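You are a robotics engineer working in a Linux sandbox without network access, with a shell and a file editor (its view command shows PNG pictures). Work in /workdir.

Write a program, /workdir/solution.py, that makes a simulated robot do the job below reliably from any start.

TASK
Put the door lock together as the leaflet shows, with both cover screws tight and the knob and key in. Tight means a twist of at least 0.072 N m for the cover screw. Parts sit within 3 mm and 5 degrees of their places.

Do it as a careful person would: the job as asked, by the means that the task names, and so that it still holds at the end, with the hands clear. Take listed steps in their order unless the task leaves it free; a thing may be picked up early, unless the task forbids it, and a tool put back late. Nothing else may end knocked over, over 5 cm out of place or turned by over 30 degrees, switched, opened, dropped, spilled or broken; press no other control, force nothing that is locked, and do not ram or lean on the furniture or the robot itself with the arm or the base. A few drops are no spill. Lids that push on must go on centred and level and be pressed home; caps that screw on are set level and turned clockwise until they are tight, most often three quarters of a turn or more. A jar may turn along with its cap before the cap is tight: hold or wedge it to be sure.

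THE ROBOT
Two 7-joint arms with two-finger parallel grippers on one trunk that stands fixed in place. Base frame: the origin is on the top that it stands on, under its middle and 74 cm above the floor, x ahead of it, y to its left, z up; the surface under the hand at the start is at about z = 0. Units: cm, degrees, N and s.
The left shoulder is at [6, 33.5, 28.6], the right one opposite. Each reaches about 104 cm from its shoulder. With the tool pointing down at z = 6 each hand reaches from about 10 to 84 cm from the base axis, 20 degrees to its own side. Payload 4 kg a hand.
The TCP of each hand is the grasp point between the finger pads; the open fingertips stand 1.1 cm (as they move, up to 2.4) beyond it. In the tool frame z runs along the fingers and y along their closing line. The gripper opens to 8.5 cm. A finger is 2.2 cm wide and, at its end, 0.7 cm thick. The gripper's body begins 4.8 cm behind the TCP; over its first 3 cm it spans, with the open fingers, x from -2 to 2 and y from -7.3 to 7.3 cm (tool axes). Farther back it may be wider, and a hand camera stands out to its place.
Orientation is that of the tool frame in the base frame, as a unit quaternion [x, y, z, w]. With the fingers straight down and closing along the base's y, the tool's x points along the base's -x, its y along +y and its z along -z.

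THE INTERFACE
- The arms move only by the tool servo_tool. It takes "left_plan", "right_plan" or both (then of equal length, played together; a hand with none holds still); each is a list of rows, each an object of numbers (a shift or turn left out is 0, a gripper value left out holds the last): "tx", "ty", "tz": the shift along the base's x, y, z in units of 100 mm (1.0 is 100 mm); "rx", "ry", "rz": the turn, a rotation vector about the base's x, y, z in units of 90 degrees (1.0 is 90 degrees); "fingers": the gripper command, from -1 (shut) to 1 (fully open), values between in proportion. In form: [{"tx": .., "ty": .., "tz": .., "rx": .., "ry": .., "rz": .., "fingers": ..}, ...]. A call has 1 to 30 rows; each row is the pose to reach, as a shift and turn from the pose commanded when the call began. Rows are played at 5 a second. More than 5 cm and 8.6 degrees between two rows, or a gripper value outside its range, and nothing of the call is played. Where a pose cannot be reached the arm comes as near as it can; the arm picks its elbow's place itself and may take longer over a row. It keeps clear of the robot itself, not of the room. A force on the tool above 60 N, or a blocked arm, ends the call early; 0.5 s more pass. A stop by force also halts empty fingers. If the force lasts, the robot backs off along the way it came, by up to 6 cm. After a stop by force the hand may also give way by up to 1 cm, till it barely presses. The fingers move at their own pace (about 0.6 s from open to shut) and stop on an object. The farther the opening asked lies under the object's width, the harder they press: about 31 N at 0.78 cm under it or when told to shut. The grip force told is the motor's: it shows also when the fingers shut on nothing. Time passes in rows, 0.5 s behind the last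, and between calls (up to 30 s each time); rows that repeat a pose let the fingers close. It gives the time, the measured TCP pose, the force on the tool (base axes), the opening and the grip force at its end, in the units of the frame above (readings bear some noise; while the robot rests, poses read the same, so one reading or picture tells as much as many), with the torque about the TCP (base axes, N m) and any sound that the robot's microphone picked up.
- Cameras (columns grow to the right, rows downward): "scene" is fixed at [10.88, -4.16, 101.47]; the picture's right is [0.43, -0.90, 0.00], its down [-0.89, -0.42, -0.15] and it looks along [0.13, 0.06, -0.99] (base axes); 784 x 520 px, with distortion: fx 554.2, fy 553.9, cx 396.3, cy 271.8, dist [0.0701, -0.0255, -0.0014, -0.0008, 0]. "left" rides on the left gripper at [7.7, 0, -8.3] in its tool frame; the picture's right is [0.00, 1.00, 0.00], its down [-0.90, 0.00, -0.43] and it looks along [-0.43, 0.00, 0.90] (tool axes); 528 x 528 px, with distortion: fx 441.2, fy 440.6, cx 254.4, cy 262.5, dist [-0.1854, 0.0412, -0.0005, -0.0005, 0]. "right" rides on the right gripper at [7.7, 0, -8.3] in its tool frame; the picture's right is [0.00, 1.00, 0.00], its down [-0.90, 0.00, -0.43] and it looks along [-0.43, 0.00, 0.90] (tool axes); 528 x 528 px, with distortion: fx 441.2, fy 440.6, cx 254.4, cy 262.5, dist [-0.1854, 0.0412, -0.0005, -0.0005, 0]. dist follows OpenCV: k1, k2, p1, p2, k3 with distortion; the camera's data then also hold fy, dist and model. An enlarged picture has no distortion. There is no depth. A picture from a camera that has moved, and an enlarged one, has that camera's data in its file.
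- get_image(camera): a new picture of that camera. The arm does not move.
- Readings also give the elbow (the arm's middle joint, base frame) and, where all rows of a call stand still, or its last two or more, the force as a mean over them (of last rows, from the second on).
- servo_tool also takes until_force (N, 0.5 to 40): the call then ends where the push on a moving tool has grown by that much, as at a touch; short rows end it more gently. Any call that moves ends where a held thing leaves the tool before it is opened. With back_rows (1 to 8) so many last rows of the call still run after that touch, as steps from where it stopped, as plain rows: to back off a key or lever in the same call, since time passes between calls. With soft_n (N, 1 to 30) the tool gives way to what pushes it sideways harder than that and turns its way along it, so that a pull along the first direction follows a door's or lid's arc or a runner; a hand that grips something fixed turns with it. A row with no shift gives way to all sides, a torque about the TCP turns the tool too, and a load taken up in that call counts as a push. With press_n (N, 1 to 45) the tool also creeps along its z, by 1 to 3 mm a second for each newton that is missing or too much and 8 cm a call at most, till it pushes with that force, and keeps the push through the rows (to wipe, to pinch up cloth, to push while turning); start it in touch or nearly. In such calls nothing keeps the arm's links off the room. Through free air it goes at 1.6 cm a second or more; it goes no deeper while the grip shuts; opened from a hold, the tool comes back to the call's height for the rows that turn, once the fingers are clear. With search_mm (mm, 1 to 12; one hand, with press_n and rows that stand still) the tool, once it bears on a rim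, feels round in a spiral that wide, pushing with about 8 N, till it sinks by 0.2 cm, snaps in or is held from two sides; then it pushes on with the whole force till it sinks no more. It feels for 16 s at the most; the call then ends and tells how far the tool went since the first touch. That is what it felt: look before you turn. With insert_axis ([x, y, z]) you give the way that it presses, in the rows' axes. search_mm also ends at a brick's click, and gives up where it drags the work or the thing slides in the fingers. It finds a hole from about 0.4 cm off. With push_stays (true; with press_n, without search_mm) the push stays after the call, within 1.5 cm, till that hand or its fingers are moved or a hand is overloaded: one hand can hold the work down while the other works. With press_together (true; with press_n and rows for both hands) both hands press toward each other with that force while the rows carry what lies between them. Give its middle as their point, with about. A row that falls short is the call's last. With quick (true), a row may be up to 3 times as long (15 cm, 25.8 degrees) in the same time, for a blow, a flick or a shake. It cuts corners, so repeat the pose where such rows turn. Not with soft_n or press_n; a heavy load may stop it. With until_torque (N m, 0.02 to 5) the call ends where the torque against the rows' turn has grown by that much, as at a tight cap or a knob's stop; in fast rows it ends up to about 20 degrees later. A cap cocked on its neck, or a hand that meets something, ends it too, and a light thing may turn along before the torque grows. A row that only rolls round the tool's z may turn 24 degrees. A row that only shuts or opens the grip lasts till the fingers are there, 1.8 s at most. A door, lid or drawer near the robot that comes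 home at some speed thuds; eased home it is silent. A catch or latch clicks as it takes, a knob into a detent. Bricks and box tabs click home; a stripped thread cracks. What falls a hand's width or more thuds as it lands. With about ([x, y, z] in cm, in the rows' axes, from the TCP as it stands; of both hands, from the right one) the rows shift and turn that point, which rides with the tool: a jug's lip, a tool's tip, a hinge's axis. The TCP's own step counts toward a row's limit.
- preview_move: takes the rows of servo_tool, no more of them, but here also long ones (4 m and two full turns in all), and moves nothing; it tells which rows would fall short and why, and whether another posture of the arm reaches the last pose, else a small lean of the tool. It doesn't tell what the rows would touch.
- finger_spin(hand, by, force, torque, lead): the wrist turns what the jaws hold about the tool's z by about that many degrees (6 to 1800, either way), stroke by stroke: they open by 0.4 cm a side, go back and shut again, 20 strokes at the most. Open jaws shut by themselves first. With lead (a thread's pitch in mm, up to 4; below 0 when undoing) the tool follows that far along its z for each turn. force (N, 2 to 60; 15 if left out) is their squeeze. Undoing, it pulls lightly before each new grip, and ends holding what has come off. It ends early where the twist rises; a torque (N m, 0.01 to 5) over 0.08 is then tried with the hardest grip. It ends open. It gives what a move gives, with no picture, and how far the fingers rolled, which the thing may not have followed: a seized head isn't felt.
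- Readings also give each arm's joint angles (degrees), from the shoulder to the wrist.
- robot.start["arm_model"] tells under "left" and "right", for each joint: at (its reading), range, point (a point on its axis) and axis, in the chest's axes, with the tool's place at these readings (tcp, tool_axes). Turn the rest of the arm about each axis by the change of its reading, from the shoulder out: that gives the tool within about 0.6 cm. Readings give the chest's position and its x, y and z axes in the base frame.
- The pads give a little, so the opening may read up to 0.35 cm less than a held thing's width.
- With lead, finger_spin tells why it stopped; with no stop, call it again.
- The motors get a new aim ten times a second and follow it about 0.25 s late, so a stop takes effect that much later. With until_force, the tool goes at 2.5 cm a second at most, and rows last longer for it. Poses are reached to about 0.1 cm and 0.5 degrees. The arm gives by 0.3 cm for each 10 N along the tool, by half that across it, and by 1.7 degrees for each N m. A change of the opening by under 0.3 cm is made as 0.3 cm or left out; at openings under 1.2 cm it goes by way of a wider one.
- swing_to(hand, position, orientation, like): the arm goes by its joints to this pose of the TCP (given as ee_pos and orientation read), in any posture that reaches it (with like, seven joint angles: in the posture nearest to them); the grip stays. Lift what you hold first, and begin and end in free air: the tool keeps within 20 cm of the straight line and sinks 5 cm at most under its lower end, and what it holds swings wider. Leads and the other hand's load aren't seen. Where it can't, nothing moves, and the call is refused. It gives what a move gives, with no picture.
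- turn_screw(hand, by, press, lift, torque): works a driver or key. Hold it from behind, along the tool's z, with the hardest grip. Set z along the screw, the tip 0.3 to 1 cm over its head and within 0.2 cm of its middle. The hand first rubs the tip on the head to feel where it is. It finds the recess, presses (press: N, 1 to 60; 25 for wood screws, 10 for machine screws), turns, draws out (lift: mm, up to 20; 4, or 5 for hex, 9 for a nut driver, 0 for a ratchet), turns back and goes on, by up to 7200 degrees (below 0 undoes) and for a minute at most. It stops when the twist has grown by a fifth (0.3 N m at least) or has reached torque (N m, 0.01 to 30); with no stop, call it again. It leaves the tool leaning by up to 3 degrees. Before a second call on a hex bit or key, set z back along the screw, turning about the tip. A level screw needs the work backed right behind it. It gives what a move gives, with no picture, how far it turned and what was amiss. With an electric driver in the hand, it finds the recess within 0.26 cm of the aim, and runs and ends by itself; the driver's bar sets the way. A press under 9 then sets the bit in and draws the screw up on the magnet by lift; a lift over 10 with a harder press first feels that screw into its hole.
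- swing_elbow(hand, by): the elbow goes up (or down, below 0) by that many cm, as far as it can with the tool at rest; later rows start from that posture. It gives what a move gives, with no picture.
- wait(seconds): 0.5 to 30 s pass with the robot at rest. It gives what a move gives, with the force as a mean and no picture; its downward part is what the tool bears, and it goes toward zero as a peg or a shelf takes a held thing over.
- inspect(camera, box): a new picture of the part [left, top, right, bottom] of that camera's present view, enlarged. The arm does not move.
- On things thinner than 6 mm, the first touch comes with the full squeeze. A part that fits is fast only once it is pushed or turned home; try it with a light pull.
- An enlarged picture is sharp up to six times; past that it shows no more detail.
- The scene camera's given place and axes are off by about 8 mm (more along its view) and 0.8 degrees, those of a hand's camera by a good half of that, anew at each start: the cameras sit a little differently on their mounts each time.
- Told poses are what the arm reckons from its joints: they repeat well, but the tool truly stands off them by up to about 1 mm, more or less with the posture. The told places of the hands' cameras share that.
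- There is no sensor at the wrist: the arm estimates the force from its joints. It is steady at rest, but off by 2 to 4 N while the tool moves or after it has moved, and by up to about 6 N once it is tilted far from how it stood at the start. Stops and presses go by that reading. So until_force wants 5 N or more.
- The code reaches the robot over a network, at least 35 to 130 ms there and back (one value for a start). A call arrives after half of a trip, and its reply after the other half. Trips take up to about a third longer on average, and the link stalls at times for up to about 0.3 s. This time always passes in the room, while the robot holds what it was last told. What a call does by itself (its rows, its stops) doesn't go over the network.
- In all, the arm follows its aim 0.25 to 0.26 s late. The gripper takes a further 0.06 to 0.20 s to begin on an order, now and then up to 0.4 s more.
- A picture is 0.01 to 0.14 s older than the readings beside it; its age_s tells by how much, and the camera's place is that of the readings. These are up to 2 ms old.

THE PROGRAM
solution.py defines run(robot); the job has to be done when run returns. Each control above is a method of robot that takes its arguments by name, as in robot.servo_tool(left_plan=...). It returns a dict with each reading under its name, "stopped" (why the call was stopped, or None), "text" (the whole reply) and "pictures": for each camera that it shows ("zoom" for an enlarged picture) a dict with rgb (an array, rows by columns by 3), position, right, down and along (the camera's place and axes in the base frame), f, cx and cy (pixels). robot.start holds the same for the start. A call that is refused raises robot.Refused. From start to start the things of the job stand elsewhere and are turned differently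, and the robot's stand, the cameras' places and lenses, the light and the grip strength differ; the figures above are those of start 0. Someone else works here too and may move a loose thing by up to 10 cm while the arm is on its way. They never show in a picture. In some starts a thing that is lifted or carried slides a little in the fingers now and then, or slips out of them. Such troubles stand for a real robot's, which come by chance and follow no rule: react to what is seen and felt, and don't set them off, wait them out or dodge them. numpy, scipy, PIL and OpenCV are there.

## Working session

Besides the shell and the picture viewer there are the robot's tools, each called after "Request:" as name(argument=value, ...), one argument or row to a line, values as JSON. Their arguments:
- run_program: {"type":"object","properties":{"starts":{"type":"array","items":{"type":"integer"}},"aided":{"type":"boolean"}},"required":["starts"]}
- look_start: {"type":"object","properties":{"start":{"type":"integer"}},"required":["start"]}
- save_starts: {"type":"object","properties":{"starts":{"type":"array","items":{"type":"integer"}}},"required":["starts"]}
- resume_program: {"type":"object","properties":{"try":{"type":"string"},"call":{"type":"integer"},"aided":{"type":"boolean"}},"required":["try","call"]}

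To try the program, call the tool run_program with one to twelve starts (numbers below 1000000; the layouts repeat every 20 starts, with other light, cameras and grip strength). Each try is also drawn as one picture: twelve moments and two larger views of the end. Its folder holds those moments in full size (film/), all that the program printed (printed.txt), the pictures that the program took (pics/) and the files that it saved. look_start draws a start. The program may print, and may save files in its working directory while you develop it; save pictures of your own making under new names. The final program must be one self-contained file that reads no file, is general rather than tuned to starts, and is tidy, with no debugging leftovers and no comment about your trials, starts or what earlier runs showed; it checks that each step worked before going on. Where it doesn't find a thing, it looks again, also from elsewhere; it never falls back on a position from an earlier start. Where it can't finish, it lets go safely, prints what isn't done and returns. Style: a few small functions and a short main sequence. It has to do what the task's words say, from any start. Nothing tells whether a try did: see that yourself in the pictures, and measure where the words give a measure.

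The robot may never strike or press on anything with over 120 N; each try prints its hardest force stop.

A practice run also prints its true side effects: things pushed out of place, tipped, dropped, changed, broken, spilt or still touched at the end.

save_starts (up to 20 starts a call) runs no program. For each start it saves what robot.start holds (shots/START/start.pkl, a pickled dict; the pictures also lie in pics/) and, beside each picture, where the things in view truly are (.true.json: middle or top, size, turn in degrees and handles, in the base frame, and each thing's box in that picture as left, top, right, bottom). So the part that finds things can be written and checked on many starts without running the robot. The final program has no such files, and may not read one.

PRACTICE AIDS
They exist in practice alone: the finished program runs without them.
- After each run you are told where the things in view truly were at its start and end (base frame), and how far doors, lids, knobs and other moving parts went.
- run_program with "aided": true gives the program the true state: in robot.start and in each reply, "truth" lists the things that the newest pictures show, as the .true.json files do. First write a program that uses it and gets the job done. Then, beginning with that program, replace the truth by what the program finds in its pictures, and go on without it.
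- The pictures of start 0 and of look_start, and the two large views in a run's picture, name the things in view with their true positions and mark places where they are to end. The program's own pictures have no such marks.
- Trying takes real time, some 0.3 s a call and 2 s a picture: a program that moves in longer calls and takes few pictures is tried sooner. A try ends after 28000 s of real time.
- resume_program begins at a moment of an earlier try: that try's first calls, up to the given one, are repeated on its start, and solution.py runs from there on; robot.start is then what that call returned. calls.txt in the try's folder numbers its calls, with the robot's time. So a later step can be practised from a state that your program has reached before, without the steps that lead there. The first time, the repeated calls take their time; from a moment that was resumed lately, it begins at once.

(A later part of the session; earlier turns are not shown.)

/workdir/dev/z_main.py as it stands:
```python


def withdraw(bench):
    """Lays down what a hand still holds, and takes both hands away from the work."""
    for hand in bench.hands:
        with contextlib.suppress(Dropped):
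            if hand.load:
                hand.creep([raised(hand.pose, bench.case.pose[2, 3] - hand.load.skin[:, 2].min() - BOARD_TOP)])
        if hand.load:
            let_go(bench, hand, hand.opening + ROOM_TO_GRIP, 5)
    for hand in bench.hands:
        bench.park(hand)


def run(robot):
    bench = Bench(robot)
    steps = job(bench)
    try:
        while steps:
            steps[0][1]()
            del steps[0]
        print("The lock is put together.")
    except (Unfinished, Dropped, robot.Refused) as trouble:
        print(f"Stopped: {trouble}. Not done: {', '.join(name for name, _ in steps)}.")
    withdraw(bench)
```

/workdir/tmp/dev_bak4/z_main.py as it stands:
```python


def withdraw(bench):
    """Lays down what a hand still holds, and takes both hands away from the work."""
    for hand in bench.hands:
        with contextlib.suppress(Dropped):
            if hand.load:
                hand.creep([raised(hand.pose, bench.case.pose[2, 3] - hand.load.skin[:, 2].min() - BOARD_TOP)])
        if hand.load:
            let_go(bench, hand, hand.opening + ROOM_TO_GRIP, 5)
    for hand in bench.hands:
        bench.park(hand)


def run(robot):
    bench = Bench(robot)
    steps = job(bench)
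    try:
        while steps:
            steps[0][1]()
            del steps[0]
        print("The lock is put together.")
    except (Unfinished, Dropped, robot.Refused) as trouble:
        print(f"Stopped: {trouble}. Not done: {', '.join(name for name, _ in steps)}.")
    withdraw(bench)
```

```bash
cd /workdir && sec(){ awk -v a="===== $2" -v b="===== $3" '$0~a{f=1;next} $0~b{exit} f' runs/$1/log.txt | grep -v -E "STOP| reg |creep -0.30" | cut -c1-140; echo; }; sec 036_start15 follower latch; sec 036_start2 follower latch | head -24; sec 036_start4 follower latch | head -22; sec 036_start14 cover screw1
```

```text
[254] PLAN latch 4.32 26.01 -0.02 | 0.0 0.0 177.7 -> [ 2.4 -2. ] left hold 0 [267.8   0.    1.6   1.4]
[262] examine latch l 0.73 (3: 0.75) 0.72 4.53 25.91 -0.02 | 0.0 0.0 177.5 0.73
[264] examine latch l 0.72 (3: 0.75) 0.73 4.52 25.80 -0.01 | 0.0 -0.0 177.7 0.73
[266] creep 2.25 True left [-0.06  0.   -0.06] F [-0.4  0.3 -0.3]
[267] shut 0.69 23.8
[267] pick True w [0.69, 2.28]
[272] measure 0.48 (56: 0.61) 0.45 hand -0.01 -0.02 0.02 | -0.6 -0.8 0.2  off 0.17 -0.74 3.29 | -0.6 -1.0 0.1 w 0.69
[275] measure 0.50 (56: 0.62) 0.47 hand -0.01 0.05 -0.07 | 0.5 -0.4 0.0  off 0.17 -0.79 1.73 | 0.3 -0.5 -0.3 w 0.69
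[277] creep 1.92 False left [ 0.05 -0.05  1.  ] F [-1.9 -0.5 -2.1]
[279] creep 1.31 False left [ 0.02 -0.02  1.02] F [-1.1 -1.9 -0.2]
[281] creep 1.31 False left [-0.06  0.03  1.  ] F [-0.3 -1.7 -2.5]
[283] creep 1.37 False left [0.04 0.02 0.9 ] F [ 0.9 -1.4 -1.7]
[285] creep 1.21 False left [-0.02 -0.03  0.96] F [-1.2 -2.9 -1. ]
[287] creep 1.28 True left [ 0.01 -0.01  0.03] F [ 1.  -2.9  0.2]
[289] measure 0.49 (56: 0.74) 0.40 hand 0.08 0.41 -0.91 | 7.1 -3.6 -1.4  off 0.06 0.52 -1.02 | 6.9 -3.9 -1.6 w 0.69
[294] measure 0.34 (56: 0.58) 0.43 hand 0.02 -0.11 -0.73 | 11.0 2.6 0.8  off 0.10 -0.91 2.52 | 11.1 2.9 0.9 w 0.69
[296] travel l [36.4 -4.8  7.9] err 0.03 0.3 [ 12  45 -46 109  36  29  15] drift 67
[298] measure 0.57 (56: 0.58) 0.33 hand 0.00 0.01 -0.03 | 0.4 0.4 -0.2  off 0.20 -0.83 3.30 | 0.4 0.2 -0.3 w 0.69
[301] measure 0.55 (56: 0.57) 0.31 hand 0.01 -0.03 0.03 | -0.3 -0.1 -0.2  off 0.12 -0.83 1.76 | -0.2 -0.0 -0.4 w 0.69
[303] creep 1.87 False left [ 0.11 -0.02  0.34] F [ 2.5 -2.8 -0.2]
[305] creep 0.60 False left [0.05 0.01 0.34] F [ 5.8 -2.8 -2.1]
[307] creep 0.58 True left [-0.08 -0.02  0.3 ] F [ 2.8 -2.   2.8]
[309] creep 0.39 False left [ 0.2  -0.06  0.36] F [ 4.4 -4.5 -3.6]
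[311] creep 0.59 True left [-0.02  0.07  0.24] F [4.5 1.3 2.1]
[313] creep 0.36 False left [ 0.08 -0.15  0.33] F [ 5.9 -4.  -1.7]
[315] creep 0.55 False left [0.08 0.14 0.49] F [ 3.7 -3.5 -1.1]
[317] creep 0.70 False left [-0.   -0.12  0.31] F [ 1.1 -3.3 -2. ]
[319] creep 0.49 True left [ 0.1  -0.04  0.36] F [ 5.8 -4.1  1.8]
[321] measure 0.34 (56: 0.61) 0.45 hand -0.05 -0.16 -0.31 | 0.0 0.6 0.1  off -0.04 -0.21 -0.07 | -0.0 0.4 -0.5 w 0.69
[325] examine latch l 0.48 (3: 0.96) 0.57 2.30 -2.02 0.91 | -2.8 -3.8 -0.8 0.96
[331] examine latch l 0.56 (3: 0.80) 0.43 2.35 -2.02 0.94 | -2.7 -4.6 -0.6 0.80
[331] PLAN latch 2.35 -2.02 0.94 | -2.7 -4.6 -0.6 -> [ 2.4 -2. ] right hold 0 [270.5 -10.    2.3   1.2]
[339] examine latch r 0.39 (3: 0.82) 0.32 2.39 -1.91 1.00 | -3.3 -4.6 -0.2 0.82
[341] examine latch r 0.50 (3: 0.81) 0.48 2.39 -1.96 1.00 | -3.5 -3.9 -0.5 0.81
[343] creep 2.28 False left [-0.02 -0.01  0.39] F [-1.3  0.   3.6]
[344] creep 0.39 False left [0.   0.02 0.34] F [-0.5 -0.8  1.4]
[346] pick False w [8.53, 2.28]
[346] PLAN latch 2.39 -1.96 1.00 | -3.5 -3.9 -0.5 -> [ 2.4 -2. ] left hold 0 [89.7 20.   2.3  1.8]
[354] examine latch l 0.87 (3: 0.87) 0.87 2.42 -1.94 0.38 | -0.0 0.0 -0.0 0.87
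[356] examine latch l 0.82 (3: 0.83) 0.82 2.43 -1.96 0.41 | -0.0 0.0 0.0 0.82
[358] creep 2.19 True left [ 0.02 -0.03 -0.03] F [-0.2 -1.5  2.5]
[359] shut 0.69 24.0
[359] pick True w [0.69, 2.28]
[363] measure 0.50 0.71 hand -0.11 -0.02 0.02 | -0.1 -0.8 -0.8  off 0.00 -0.80 3.23 | -0.2 -0.7 -0.8 w 0.69
[366] measure 0.81 0.82 hand 0.03 0.05 -0.04 | 0.3 -0.2 0.4  off 0.16 -0.74 1.74 | 0.4 -0.0 0.6 w 0.69
[368] creep 1.97 False left [ 0.04 -0.    0.15] F [-0.7 -1.4  0.5]
[370] measure 0.77 0.77 hand 0.00 -0.06 -0.05 | 0.8 -0.1 0.3  off 0.03 -0.08 0.01 | 0.5 0.2 0.4 w 0.69
[374] examine latch l 0.92 (3: 0.92) 0.92 2.42 -2.00 0.37 | -0.0 0.0 0.3 0.92

[244] PLAN latch 13.43 15.76 -0.05 | -0.0 -0.0 0.0 -> [ 2.4 -2. ] left hold 0 [90.   0.   1.6  1.3]
[249] examine latch l 0.78 (3: 0.78) 0.78 13.52 15.67 0.01 | -0.0 -0.0 0.0 0.78
[251] examine latch l 0.10 (36: 0.58) 0.54 12.60 25.12 0.03 | -0.0 -0.0 179.4 0.54
[251] pick False w [1.56, 2.68]
[251] PLAN latch 12.60 25.12 0.03 | -0.0 -0.0 179.4 -> [ 2.4 -2. ] left hold 0 [269.3   0.    2.3   1.5]
[256] examine latch l 0.41 (66: 0.57) 0.35 12.60 25.12 0.03 | -0.0 -0.0 179.4 NO
[256] pick False w [2.24, 2.68]
[262] examine latch l 0.35 (33: 0.75) 0.49 12.44 25.25 0.00 | 0.0 -0.0 -179.9 NO
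[263] examine latch l 0.48 (18: 0.79) 0.57 12.85 25.06 1.42 | 1.4 50.0 -3.0 NO
[264] examine latch l 0.11 (6: 0.18) 0.13 19.98 34.43 2.76 | -0.0 31.2 -177.2 NO
[265] examine latch l 0.42 (18: 0.81) 0.57 13.96 24.98 1.42 | -1.4 -50.0 -3.0 NO
[266] examine latch l 0.38 (66: 0.56) 0.31 12.65 24.70 0.80 | 0.0 -31.2 -177.2 NO
[267] examine latch l 0.36 (33: 0.85) 0.57 12.79 25.18 0.98 | 2.8 -25.8 -1.6 0.85
[268] examine latch l 0.30 (66: 0.54) 0.30 12.85 24.88 3.76 | -0.0 31.2 -177.2 NO
[269] examine latch l 0.22 (66: 0.73) 0.50 12.29 25.20 0.98 | 3.6 41.2 0.3 0.71
[272] examine latch l 0.59 (18: 0.89) 0.89 12.57 25.11 0.01 | -0.0 -0.0 -0.7 0.89
[272] PLAN latch 12.57 25.11 0.01 | -0.0 -0.0 -0.7 -> [ 2.4 -2. ] left hold 0 [89.2  0.   1.6  1.3]
[275] examine latch l 0.79 (3: 0.79) 0.79 12.57 25.10 0.02 | 0.0 -0.0 -0.8 0.79
[277] examine latch l 0.77 (3: 0.78) 0.78 12.58 25.08 0.04 | 0.0 -0.0 -0.8 0.78
[279] creep 2.31 True left [-0.01  0.03 -0.11] F [-1.3 -1.4  0.5]
[280] shut 0.68 40.4
[280] pick True w [0.68, 2.68]
[284] measure 0.76 0.73 hand -0.04 -0.03 0.11 | -1.2 0.1 -0.6  off 0.11 -0.77 3.37 | -1.3 -0.0 -0.2 w 0.68
[287] measure 0.61 (56: 0.67) 0.42 hand -0.00 0.02 -0.04 | 0.6 0.3 0.1  off 0.19 -0.79 1.75 | 0.7 0.6 -0.3 w 0.68
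[223] PLAN latch 11.24 20.34 -0.05 | -0.0 0.0 -9.3 -> [ 2.4 -2. ] left hold 0 [80.6  0.   1.6  1.3]
[231] examine latch l 0.83 (3: 0.83) 0.83 11.23 20.39 -0.02 | 0.0 0.0 -9.3 0.83
[233] examine latch l 0.03 (36: 0.55) 0.44 11.23 20.39 -0.02 | 0.0 0.0 -9.3 NO
[233] pick False w [1.6, 2.3]
[237] examine latch l 0.77 (3: 0.80) 0.71 5.06 26.70 -0.01 | 0.0 0.0 -7.7 0.77
[238] examine latch l 0.57 (66: 0.64) 0.56 5.20 26.64 -0.01 | 0.0 -0.0 173.5 NO
[239] examine latch l 0.57 (66: 0.65) 0.56 5.07 26.62 0.00 | 0.0 -0.0 170.3 NO
[240] examine latch l 0.26 (18: 0.84) 0.73 4.89 26.81 -0.07 | 6.1 10.4 -7.8 0.84
[241] examine latch l 0.65 (18: 0.83) 0.74 5.13 26.69 0.33 | 0.0 -0.0 -7.7 0.74
[242] examine latch l 0.23 (33: 0.83) 0.78 5.07 26.70 -0.01 | 0.0 0.0 -7.7 0.78
[243] examine latch l 0.49 (33: 0.78) 0.78 5.07 26.70 -0.02 | 0.0 0.0 -7.7 0.78
[244] examine latch l 0.52 (18: 0.79) 0.79 5.07 26.70 -0.02 | 0.0 0.0 -7.7 0.79
[247] examine latch l 0.67 (3: 0.88) 0.88 5.07 26.68 -0.00 | 0.0 0.0 -7.9 0.88
[247] PLAN latch 5.07 26.68 -0.00 | 0.0 0.0 -7.9 -> [ 1.  18.7] left hold 1 [82.1  0.   5.3  2.8]
[252] examine latch l 0.90 (3: 0.91) 0.90 5.08 26.64 -0.02 | -0.0 0.0 -7.9 0.90
[254] examine latch l 0.85 (3: 0.86) 0.86 5.07 26.67 0.00 | 0.0 0.0 -7.9 0.86
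[256] creep 1.91 True left [-0.03 -0.07 -0.01] F [-1.4  1.1  1.6]
[257] shut 3.81 19.7
[257] pick True w [3.81, 2.3]
[260] creep 1.85 False left [-0.02  0.01  0.3 ] F [-1.2 -0.6  2.4]
[262] PLAN latch 0.99 18.70 0.00 | 0.0 0.0 -0.0 -> [ 2.4 -2. ] left hold 0 [89.9  0.   1.6  1.4]
[265] examine latch l 0.85 (3: 0.85) 0.84 1.04 18.65 -0.03 | 0.0 0.0 -0.0 0.85
[277] PLAN screw 1 13.09 23.94 1.26 | 65.6 62.8 -74.6 -> [0.  4.5] right hold 0 [-92.4  42.7   1.8   2.6]
[282] examine screw 1 r 0.00 0.00 13.09 23.94 1.26 | 65.6 62.8 -74.6 NO
[282] pick False w [1.11, 1.8]
[290] examine screw 1 l 0.13 0.18 -1.33 2.42 2.73 | 8.9 82.4 -10.0 NO
[294] examine screw 1 l 0.70 18.13 2.47 0.16 | 81.0 51.1 -92.0 0.75
[294] PLAN screw 1 18.13 2.47 0.16 | 81.0 51.1 -92.0 -> [ 2.7 14.7] left hold 1 [89.8  0.   1.8  4.7]
[298] examine screw 1 l 0.88 18.20 2.42 0.16 | 80.5 51.5 -91.5 0.84
[300] examine screw 1 l 0.82 18.23 2.48 0.16 | 80.6 51.5 -91.5 0.79
[302] creep 1.89 True left [ 0.03 -0.07  0.23] F [-1.  -0.4  1.5]
[303] shut 0.87 38.3
[303] pick True w [0.87, 1.8]
[306] creep 1.59 False left [0.08 0.02 0.26] F [-0.5  0.5 -0.9]
[308] PLAN screw 1 2.82 14.75 0.18 | 93.6 38.6 -106.3 -> [0.  4.5] left hold 0 [-135.    42.7    2.5    2. ]
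[313] examine screw 1 l 0.47 0.68 2.08 15.23 0.18 | 78.4 53.4 -89.0 0.76
[315] examine screw 1 l 0.74 2.16 15.25 0.18 | 78.3 53.4 -89.0 0.80
[317] creep 1.99 False left [-0.05  0.04  0.18] F [0.3 1.3 1.6]
[318] shut 0.87 38.8
[318] pick True w [0.87, 1.8]
[319]   PREVIEW left hand would fall short: row 15, 16, 17, 18, 19, 20 (row 15: joint 6, 7 at its end (1 is at the shoulder); short by 0.2 c
[323] measure 0.44 (7: 0.79) 0.60 hand -0.02 -0.06 -0.04 | -3.2 -0.1 1.5  off 0.03 -0.07 3.00 | -3.0 -0.1 2.0 w 0.87
[327] measure 0.47 (7: 0.77) 0.46 hand 0.01 -0.04 0.04 | 0.2 -0.0 -0.1  off -0.17 -0.02 3.08 | 0.1 0.1 1.3 w 0.87
[330] measure 0.57 (7: 0.75) 0.49 hand 0.01 -0.00 0.02 | 0.1 -0.0 -0.0  off 0.05 0.02 1.51 | 0.3 0.2 -0.2 w 0.87
[332] creep 0.81 True left [-0.01 -0.08  0.39] F [-1.6  1.3  3.8]
[334] creep 0.47 False left [-0.06 -0.01  0.42] F [-0.5 -0.4  0.4]
[336] creep 0.74 False left [0.12 0.01 0.7 ] F [-1.5  1.2 -0.3]
[338] creep 1.02 False left [-0.02 -0.05  0.67] F [-0.6  1.1  2.5]
[340] creep 0.90 False left [0.   0.01 0.45] F [-1.5  0.7  0.9]
[342] creep 0.77 False left [0.02 0.01 0.46] F [-0.4  1.5  1.6]
[344] creep 0.76 False left [-0.02 -0.03  0.72] F [-0.6  2.2  1.1]
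[346] creep 0.99 False left [-0.07  0.02  0.69] F [-0.2 -0.3  0.8]
[348] creep 0.92 False left [-0.02  0.01  0.43] F [1.1 0.9 1.9]
[350] measure 0.47 (7: 0.67) 0.51 hand 0.12 -0.25 0.26 | -5.0 0.1 2.3  off 0.04 -0.39 1.40 | -5.0 0.1 2.3 w 0.87
[355] measure 0.71 (7: 0.73) 0.37 hand -0.12 0.37 -0.26 | 5.9 -0.1 -2.7  off -0.11 0.35 2.85 | 6.0 0.1 -2.5 w 0.87
[359] measure 0.49 (7: 0.79) 0.48 hand -0.01 -0.04 -0.01 | 0.1 -0.1 -0.0  off -0.07 -0.01 3.03 | 0.2 -0.3 -0.5 w 0.87
[362] measure 0.44 (7: 0.75) 0.43 hand -0.00 0.02 0.00 | 0.1 0.0 -0.1  off 0.02 -0.01 1.58 | -0.1 0.2 0.0 w 0.87
[364] creep 0.72 False left [0.04 0.03 0.35] F [-0.7  1.   1.6]
[366] creep 0.68 True left [-0.07  0.    0.07] F [0.7 0.7 2.5]
[368] measure 0.43 (7: 0.56) 0.40 hand 0.01 -0.02 0.03 | -0.8 -0.0 0.4  off -0.10 -0.01 0.80 | -0.6 0.2 0.4 w 0.87
[372] examine screw 1 l 0.95 (4: 0.95) 0.24 -0.15 4.51 1.27 | 0.2 -0.3 0.4 0.95
```

```bash
cd /workdir && wc -l dev/[a-y]_*.py dev/z_main.py && cat dev/a_geom.py dev/b_vision.py
```

```text
  196 dev/a_geom.py
  236 dev/b_vision.py
  184 dev/c_shapes.py
  191 dev/d_arm.py
  137 dev/e_parts.py
  114 dev/f_bench.py
  213 dev/g_finding.py
  109 dev/h_handling.py
  172 dev/i_moves.py
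  135 dev/j_steps.py
   25 dev/z_main.py
 1712 total
import contextlib
import copy
import dataclasses
import functools
import itertools
import re

import cv2
import numpy as np
from scipy.optimize import least_squares
from scipy.spatial import ConvexHull
from scipy.spatial.transform import Rotation


# ---------------------------------------------------------------- poses (4 x 4, cm and degrees)

def pose(at=(0, 0, 0), yaw=0.0, pitch=0.0, roll=0.0):
    angles = np.radians([yaw, pitch, roll])
    (cy, cp, cr), (sy, sp, sr) = np.cos(angles), np.sin(angles)
    return np.array([[cy * cp, cy * sp * sr - sy * cr, cy * sp * cr + sy * sr, at[0]],
                     [sy * cp, sy * sp * sr + cy * cr, sy * sp * cr - cy * sr, at[1]],
                     [-sp, cp * sr, cp * cr, at[2]], [0, 0, 0, 1]])


def shift(x=0.0, y=0.0, z=0.0):
    out = np.eye(4)
    out[:3, 3] = x, y, z
    return out


def motion(six):
    """The pose made of a shift and a rotation vector."""
    out = shift(*six[:3])
    out[:3, :3] = cv2.Rodrigues(np.radians(np.asarray(six[3:6], float)))[0]
    return out


def as_six(frame):
    return np.r_[frame[:3, 3], Rotation.from_matrix(frame[:3, :3]).as_rotvec(degrees=True)]


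def inv(frame):
    return np.linalg.inv(frame)


def carry(frame, points):
    return np.asarray(points, float) @ frame[:3, :3].T + frame[:3, 3]


def heading(vector):
    return np.degrees(np.arctan2(vector[1], vector[0]))


def raised(frame, height):
    return shift(z=height) @ frame


def tilt_of(frame):
    return np.degrees(np.arccos(np.clip(frame[2, 2], -1, 1)))


def wrap(angle, period=360.0):
    return (angle + period / 2) % period - period / 2


def norm(vector):
    return np.linalg.norm(vector, axis=-1)


# ---------------------------------------------------------------- shapes

def rectangle(x0, x1, y0, y1):
    return [(x0, y0), (x1, y0), (x1, y1), (x0, y1)]


def circle(x, y, radius, sides=24):
    turn = np.linspace(0, 2 * np.pi, sides, endpoint=False)
    return np.c_[x + radius * np.cos(turn), y + radius * np.sin(turn)]


def level(corners, z):
    return np.c_[np.asarray(corners, float), np.full(len(corners), z)]


class Shape:
    """A rigid thing: the sharp edges and round bodies that a camera sees, and the convex solids that it fills."""

    def __init__(self, spacing):
        self.spacing = spacing
        self.lines, self.tubes = np.zeros((0, 6)), np.zeros((0, 7))
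        self.balls, self.solids, self.skin = [], [], np.zeros((0, 3))

    @property
    def middle(self):
        return (self.skin.min(axis=0) + self.skin.max(axis=0)) / 2

    @property
    def radius(self):
        return norm(self.skin - self.middle).max()

    def count(self, length):
        return max(1, round(length / self.spacing))

    def along(self, start, end):
        """Rows of a point and the direction, spread evenly from start to end."""
        start, way = np.array(start, float), np.subtract(end, start)
        n = self.count(norm(way))
        return np.c_[start + np.outer((np.arange(n) + 0.5) / n, way), np.tile(way / norm(way), (n, 1))]

    def line(self, start, end):
        self.lines = np.r_[self.lines, self.along(start, end)]

    def path(self, corners, z):
        for start, end in itertools.pairwise(level(corners, z)):
            self.line(start, end)

    def loop(self, corners, z):
        self.path([*corners, corners[0]], z)

    def ring(self, x, y, radius, z):
        self.loop(circle(x, y, radius / np.cos(np.pi / 24)), z)

    def solid(self, corners):
        hull = ConvexHull(corners)
        self.solids.append((np.unique(hull.equations.round(6), axis=0), hull.min_bound, hull.max_bound))
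        pairs = {tuple(sorted(pair)) for face in hull.simplices for pair in itertools.combinations(face, 2)}
        points = np.concatenate([self.skin] + [np.linspace(a, b, 2 + int(norm(b - a) / max(self.spacing, 0.5)))
                                               for a, b in hull.points[list(pairs)]])
        self.skin = points[np.unique((points / np.clip(self.spacing, 0.3, 0.5)).round(), axis=0, return_index=True)[1]]

    def slab(self, corners, z0, z1):
        self.solid(np.r_[level(corners, z0), level(corners, z1)])

    def prism(self, corners, z0, z1, solid=True):
        self.loop(corners, z0)
        self.loop(corners, z1)
        for x, y in corners:
            self.line((x, y, z0), (x, y, z1))
        if solid:
            self.slab(corners, z0, z1)

    def tube(self, start, end, radius):
        rows = self.along(start, end)
        self.tubes = np.r_[self.tubes, np.c_[rows, np.full(len(rows), radius)]]

    def post(self, x, y, radius, z0, z1, rims=()):
        self.tube((x, y, z0), (x, y, z1), radius)
        self.slab(circle(x, y, radius, 10), z0, z1)
        for z in rims:
            self.ring(x, y, radius, z)

    def ball(self, centre, radii):
        self.balls.append((np.array(centre, float), np.array(radii, float)))
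        rings = [level(circle(0, 0, np.cos(up), 10), np.sin(up)) for up in np.radians([-75, -35, 0, 35, 75])]
        self.solid(centre + np.concatenate(rings) * radii)

    def all_edges(self, eye):
        """Points and directions of the sharp edges and of the round bodies' outlines from an eye, hidden or not."""
        rows = [self.lines]
        centre, axis, radius = self.tubes[:, :3], self.tubes[:, 3:6], self.tubes[:, 6:]
        side = np.cross(axis, eye - centre)
        far = np.maximum(norm(side)[:, None], radius)
        for sign in (-1, 1):
            out = radius / far * np.cross(side, axis) + sign * np.sqrt(1 - (radius / far) ** 2) * side
            rows.append(np.c_[centre + radius / far * out, axis])
        for centre, radii in self.balls:
            toward = (eye - centre) / radii
            first = np.cross(toward, (0.6, 0.8, 0.0))
            axes = np.array([first, np.cross(toward, first)])
            axes *= np.sqrt(1 - norm(toward) ** -2) / norm(axes)[:, None]
            rim = circle(0, 0, 1, 100)
            rows.append(np.c_[centre + radii * (toward / (toward @ toward) + rim @ axes),
                              (rim[:, ::-1] * (-1, 1)) @ axes * radii / radii.max()])
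        rows = np.concatenate(rows)
        return rows[:, :3], rows[:, 3:]

    def solids_near(self, points, margin):
        low, high = points.min(axis=0, initial=1e6) - margin, points.max(axis=0, initial=-1e6) + margin
        return [planes for planes, start, end in self.solids if (start < high).all() and (end > low).all()]

    def hides(self, points, eye, margin=-0.015):
        """Which of the points lie behind one of the solids."""
        hidden = np.zeros(len(points), bool)
        for planes in self.solids_near(np.r_[points, [eye]], margin):
            outside = points @ planes[:, :3].T + planes[:, 3] - margin
            rate = (eye - points) @ planes[:, :3].T
            cut = -outside / np.where(np.abs(rate) < 1e-9, 1e-9, rate)
            enter = np.where(rate < -1e-9, cut, 0).max(axis=1)
            leave = np.where(rate >= -1e-9, cut, 1).min(axis=1)
            hidden |= np.maximum(enter, 0) < np.minimum(leave, 1)
        return hidden

    def distance(self, points, limit):
        """How near the points come to the solids, told up to the limit."""
        return min([limit] + [(points @ planes[:, :3].T + planes[:, 3]).max(axis=1).min()
                              for planes in self.solids_near(points, limit)])


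# ---------------------------------------------------------------- seeing

def in_sight(points, eye, screens, shape):
    """The numbers of those points (base frame) of a shape that no other of the screens hides from the eye."""
    keep = np.arange(len(points))
    for screen, place, margin in screens:
        if screen is not shape:
            keep = keep[~screen.hides(carry(inv(place), points[keep]), carry(inv(place), eye), margin)]
    return keep


class View:
    """One picture, with its camera and the things known to stand in the way."""

    def __init__(self, picture, mount=np.eye(4), screens=()):
        self.picture, self.mount, self.screens = picture, mount, list(screens)
        self.told = np.eye(4)
        self.told[:3] = np.c_[picture["right"], picture["down"], picture["along"], picture["position"]]
        self.focal = np.array([picture["f"], picture.get("fy", picture["f"])])
        self.centre = np.array([picture["cx"], picture["cy"]])
        self.lens = picture.get("dist")
        self.rgb = picture["rgb"]
        self.size = np.array(self.rgb.shape[1::-1])
        smooth = cv2.GaussianBlur(self.rgb.astype(np.float32), (0, 0), 0.9)
        self.slopes = [cv2.Sobel(smooth, cv2.CV_32F, *d, ksize=3, scale=1 / 8) for d in ((1, 0), (0, 1))]
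        self.noise = float(np.median(norm(self.slopes[0])))
        self.by_direction = None

    @property
    def camera(self):
        return self.told @ self.mount

    def turned_by(self, frame):
        """The same picture in a world that is moved by this frame and has nothing in the way."""
        other = copy.copy(self)
        other.told, other.screens = frame @ self.told, []
        return other

    def ignore_known_edges(self):
        """Wipes the edges of the things that are known to be there from what later searches go by."""
        unknown = np.ones(self.rgb.shape[:2], np.uint8)
        for shape, place, _ in self.screens:
            radius = round(0.16 * self.scale(place[:3, 3]))
            for pixel in self.edges(shape, place)[1].round().astype(int).tolist():
                cv2.circle(unknown, pixel, radius, 0, -1)
        self.by_direction = [strength * unknown for strength in self.direction_maps()]

    def pixels(self, points, frame=np.eye(4)):
        return self.project(carry(inv(self.camera) @ frame, points))

    def project(self, points):
        flat = points[..., :2] / np.maximum(points[..., 2:], 0.1)
        if self.lens is not None:
            k1, k2, p1, p2, _ = self.lens
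            x, y = flat[..., 0], flat[..., 1]
            r2 = np.minimum(x * x + y * y, 1.2)
            grow = 1 + k1 * r2 + k2 * r2 * r2
            flat = np.stack([x * grow + 2 * p1 * x * y + p2 * (r2 + 2 * x * x),
                             y * grow + 2 * p2 * x * y + p1 * (r2 + 2 * y * y)], axis=-1)
        return flat * self.focal + self.centre

    def scale(self, point):
        """Pixels to a cm at this point."""
        return self.focal[0] / max(carry(inv(self.camera), point)[2], 1.0)

    def shows(self, pixels, border=3):
        return ((pixels > border) & (pixels < self.size - 1 - border)).all(axis=-1)

    def edges(self, shape, frame, whole=False):
        """The shape's visible edge points (own frame), their pixels, their normals and their numbers."""
        eye = carry(inv(frame), self.camera[:3, 3])
        points, tangents = shape.all_edges(eye)
        at = self.pixels(points, frame)
        along = self.pixels(points + 0.01 * tangents, frame) - at
        keep = np.flatnonzero((whole | self.shows(at)) & (norm(along) > 0.003 * self.scale(frame[:3, 3])))
        keep = keep[~shape.hides(points[keep], eye)]
        if not whole:
            keep = keep[in_sight(carry(frame, points[keep]), self.camera[:3, 3], self.screens, shape)]
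        along = along[keep] / norm(along[keep])[:, None]
        return points[keep], at[keep], np.c_[-along[:, 1], along[:, 0]], keep

    def strength(self, slope):
        slope = np.maximum(slope - 1.5 * self.noise, 0)
        return slope / (slope + 4.0)

    def nearest_edges(self, at, normals, reach):
        """For each pixel the offset along its normal to the best edge within reach, and that edge's strength."""
        if not len(at):
            return np.zeros(0), np.zeros(0)
        offsets = np.arange(-np.ceil(reach) - 1, np.ceil(reach) + 1.1, 0.5)
        grid = (at[:, None] + offsets[:, None] * normals[:, None]).astype(np.float32)
        gx, gy = (cv2.remap(g, grid, None, cv2.INTER_CUBIC) for g in self.slopes)
        nx, ny = normals[:, 0, None, None], normals[:, 1, None, None]
        across, along = norm(gx * nx + gy * ny), norm(gy * nx - gx * ny)
        left, middle, right = across[:, :-2], across[:, 1:-1], across[:, 2:]
        worth = self.strength(middle - 1.5 * along[:, 1:-1]) * (middle >= left) * (middle > right)
        best = (worth * np.exp(-1.5 * (offsets[1:-1] / reach) ** 2)).argmax(axis=1)
        left, middle, right, worth = (a[np.arange(len(at)), best] for a in (left, middle, right, worth))
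        fine = np.clip(0.25 * (right - left) / np.maximum(2 * middle - left - right, 1e-6), -0.25, 0.25)
        return offsets[1 + best] + fine, worth

    def direction_maps(self):
        """Edge strength in each of twelve directions."""
        if self.by_direction is None:
            gx, gy = self.slopes
            xx, xy, yy = (gx * gx).sum(2), (gx * gy).sum(2), (gy * gy).sum(2)
            double = np.arctan2(2 * xy, xx - yy)
            strength = self.strength(np.sqrt(np.hypot(xx - yy, 2 * xy)))
            self.by_direction = [strength * np.exp(4 * (np.cos(double - k * np.pi / 6) - 1)).astype(np.float32)
                                 for k in range(12)]
        return self.by_direction


def balance(normals):
    """Weights for edge points that keep the most common direction from outvoting the others."""
    double = (normals @ (1, 1j)) ** 2
    weights = np.exp(3 * np.outer(double, double[::len(double) // 60 + 1].conj()).real).sum(axis=1) ** -0.6
    return weights / weights.sum()


def level_grid(middle, cells, cell):
    steps = cell * np.arange(-cells, cells + 1)
    return np.stack(np.broadcast_arrays(middle[0] + steps[:, None], middle[1] + steps, middle[2]), axis=-1)


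def edge_scores(shape, view, frames, cells, cell):
    """How well the picture's edges fit the shape at each of the frames, for each level shift."""
    middle, eye = carry(frames[0], shape.middle), view.camera[:3, 3]
    outlines = [view.edges(shape, frame, whole=cells * cell > 3) for frame in frames]
    scores = np.zeros((len(frames), 2 * cells + 1, 2 * cells + 1), np.float32)
    if min(len(points) for points, *_ in outlines) < 8:
        return scores
    middle[2], patterns = np.median(carry(frames[0], outlines[0][0])[:, 2]), []
    for frame, (points, _, normals, _) in zip(frames, outlines):
        some = np.linspace(0, len(points) - 1, min(len(points), 120)).astype(int)
        rays = carry(frame, points[some]) - eye
        flat = np.clip((eye - middle + rays * (middle[2] - eye[2]) / np.minimum(rays[:, 2:], -0.1))[:, :2], -20, 20)
        patterns.append(((flat / cell).round().astype(int), normals[some]))
    rim = max(np.abs(spots).max() for spots, _ in patterns)
    grid = view.pixels(level_grid(middle, cells + rim, cell)).astype(np.float32)
    spread = np.ones((2 * round(0.6 * cell * view.scale(middle)) + 1,) * 2, np.uint8)
    maps = np.array([cv2.remap(cv2.dilate(m, spread), grid, None, cv2.INTER_LINEAR) for m in view.direction_maps()])
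    maps -= 0.8 * maps.mean(axis=0)
    for score, (spots, normals) in zip(scores, patterns):
        ways = (heading(normals.T) / 15).round().astype(int) % 12
        for (i, j), way, weight in zip(spots + rim, ways, np.float32(balance(normals))):
            score += weight * maps[way, i:i + len(score), j:j + len(score)]
    return scores


def colour_scores(shape, view, frames, cells, cell):
    """How well a small steel shape stands out from the ground at each of the frames, for each level shift."""
    middle, eye, rim = carry(frames[0], shape.middle), view.camera[:3, 3], int((shape.radius + 0.6) / cell)
    pixels, patch = view.pixels(level_grid(middle, cells + rim, cell)), level_grid(middle, rim, cell)
    sharp = cv2.blur(view.rgb, (max(1, round(cell * view.scale(middle))) | 1,) * 2)
    rgb = cv2.remap(sharp, pixels.astype(np.float32), None, cv2.INTER_LINEAR, borderMode=cv2.BORDER_REPLICATE)
    light = rgb.mean(axis=2, keepdims=True) + 15
    tint = np.uint8(np.dstack([rgb / light * 100, 8 * np.log(light)]).clip(0, 255))
    odd = norm(np.float32(tint) - cv2.medianBlur(tint, round(2 / cell) | 1)) ** 2
    grey = np.clip((60 - (np.float32(tint[..., 0]) - tint[..., 2])) / 25, 0, 1)
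    odd, scores = grey * odd / (odd + 60), []
    for frame in frames:
        inside, close, around = (shape.hides(carry(inv(frame), patch.reshape(-1, 3)), carry(inv(frame), eye), margin)
                                 .reshape(patch.shape[:2]) for margin in (-0.03, 0.1, 0.5))
        ring = around & ~close
        scores.append(cv2.filter2D(odd, -1, np.float32(inside / inside.sum() - 1.3 * ring / ring.sum())))
    return (np.array(scores) * view.shows(pixels))[:, rim:-rim, rim:-rim]


def search(shape, view, start, radius, turns, cell, count=1, scoring=edge_scores):
    """The best places of a shape when it is shifted level from start and turned about its middle: (score, pose)."""
    middle, cells = carry(start, shape.middle), int(np.ceil(radius / cell))
    frames = [pose(middle, turn) @ shift(*-middle) @ start for turn in turns]
    scores, found, gap = scoring(shape, view, frames, cells, cell), [], round(1 / cell)
    for _ in range(count):
        k, i, j = np.unravel_index(scores.argmax(), scores.shape)
        found.append((scores[k, i, j], shift(cell * (i - cells), cell * (j - cells)) @ frames[k]))
        scores[:, max(0, i - gap):i + gap + 1, max(0, j - gap):j + gap + 1] = -1
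    return found


def refine(shape, view, frame, doubt, reach=0.2, pivot=None):
    """Moves a shape onto the edges in the picture; doubt is the spread to expect of its shift and turn about the
    pivot. Returns the pose and the share of the visible edges that it meets."""
    pivot = shift(*carry(frame, shape.middle)) if pivot is None else pivot
    from_pivot, values, doubt = inv(pivot) @ frame, np.zeros(6), np.array(doubt, float)
    scale = view.scale(pivot[:3, 3])
    for span in np.maximum(np.geomspace(reach, 0.03, 9) * scale, 1.5):
        frame, *nudged = (pivot @ motion(values + nudge) @ from_pivot for nudge in 1e-3 * np.eye(7, 6, -1))
        points, at, normals, _ = view.edges(shape, frame)
        if len(points) < 12:
            return frame, 0.0
        offsets, worth = view.nearest_edges(at, normals, span)
        rates = 1e3 * np.array([((view.pixels(points, other) - at) * normals).sum(axis=1) for other in nudged])
        weights = balance(normals)
        pull = rates * 60 * weights * worth / (1 + (offsets / (0.35 * span)) ** 2) ** 2 / (0.33 * span) ** 2
        values += np.linalg.solve(pull @ rates.T + np.diag(doubt ** -2), pull @ offsets - values / doubt ** 2)
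    met = (worth > 0.2) & (np.abs(offsets) < max(0.04 * scale, 1.0))
    return pivot @ motion(values) @ from_pivot, weights[met].sum() * min(1, len(points) / max(25, 0.12 * len(shape.lines)))


def best_fit(fits):
    return max(fits, key=lambda fit: fit[1])


def locate(shape, view, starts, radius, turns, doubt):
    """Searches around each of the starts and refines what it finds: the best pose and its share."""
    cell = min(0.1, shape.radius / 25)
    found = [search(shape, view, start, radius, turns, cell)[0][1] for start in starts]
    return best_fit(refine(shape, view, frame, doubt, max(2 * cell, 0.1)) for frame in found)


def locate_face_on(shape, view, frame, radius, turns, doubt):
    """Like locate, but searches across the line of sight and turns about it; the doubt is in the camera's axes."""
    upright = pose(roll=180) @ inv(view.camera)
    view = view.turned_by(upright)
    starts = [search(shape, view, upright @ frame, radius, [turn], 0.025)[0][1] for turn in turns]
    found, share = best_fit(refine(shape, view, start, doubt, 0.05) for start in starts)
    return inv(upright) @ found, share


def rock(shape, view, fit, doubt):
    """Tries to better a poor fit with the shape tipped each way, and nearer to or farther from the camera."""
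    for size in (1.0, 0.5):
        frame, share = fit
        if not 0.25 < share < 0.75:
            break
        middle = carry(frame, shape.middle)
        ray = (middle - view.camera[:3, 3]) / norm(middle - view.camera[:3, 3])
        starts = [shift(*(middle + size * depth * ray)) @ motion([0, 0, 0, *(size * tip @ frame[:3, :2].T)])
                  @ shift(*-middle) @ frame
                  for depth, tip in itertools.product((-0.8, 0, 0.8), 12 * np.r_[np.eye(2), -np.eye(2), [(0, 0)]])]
        fit = best_fit([fit, locate(shape, view, starts, 0.8, [0], doubt)])
    return fit
```

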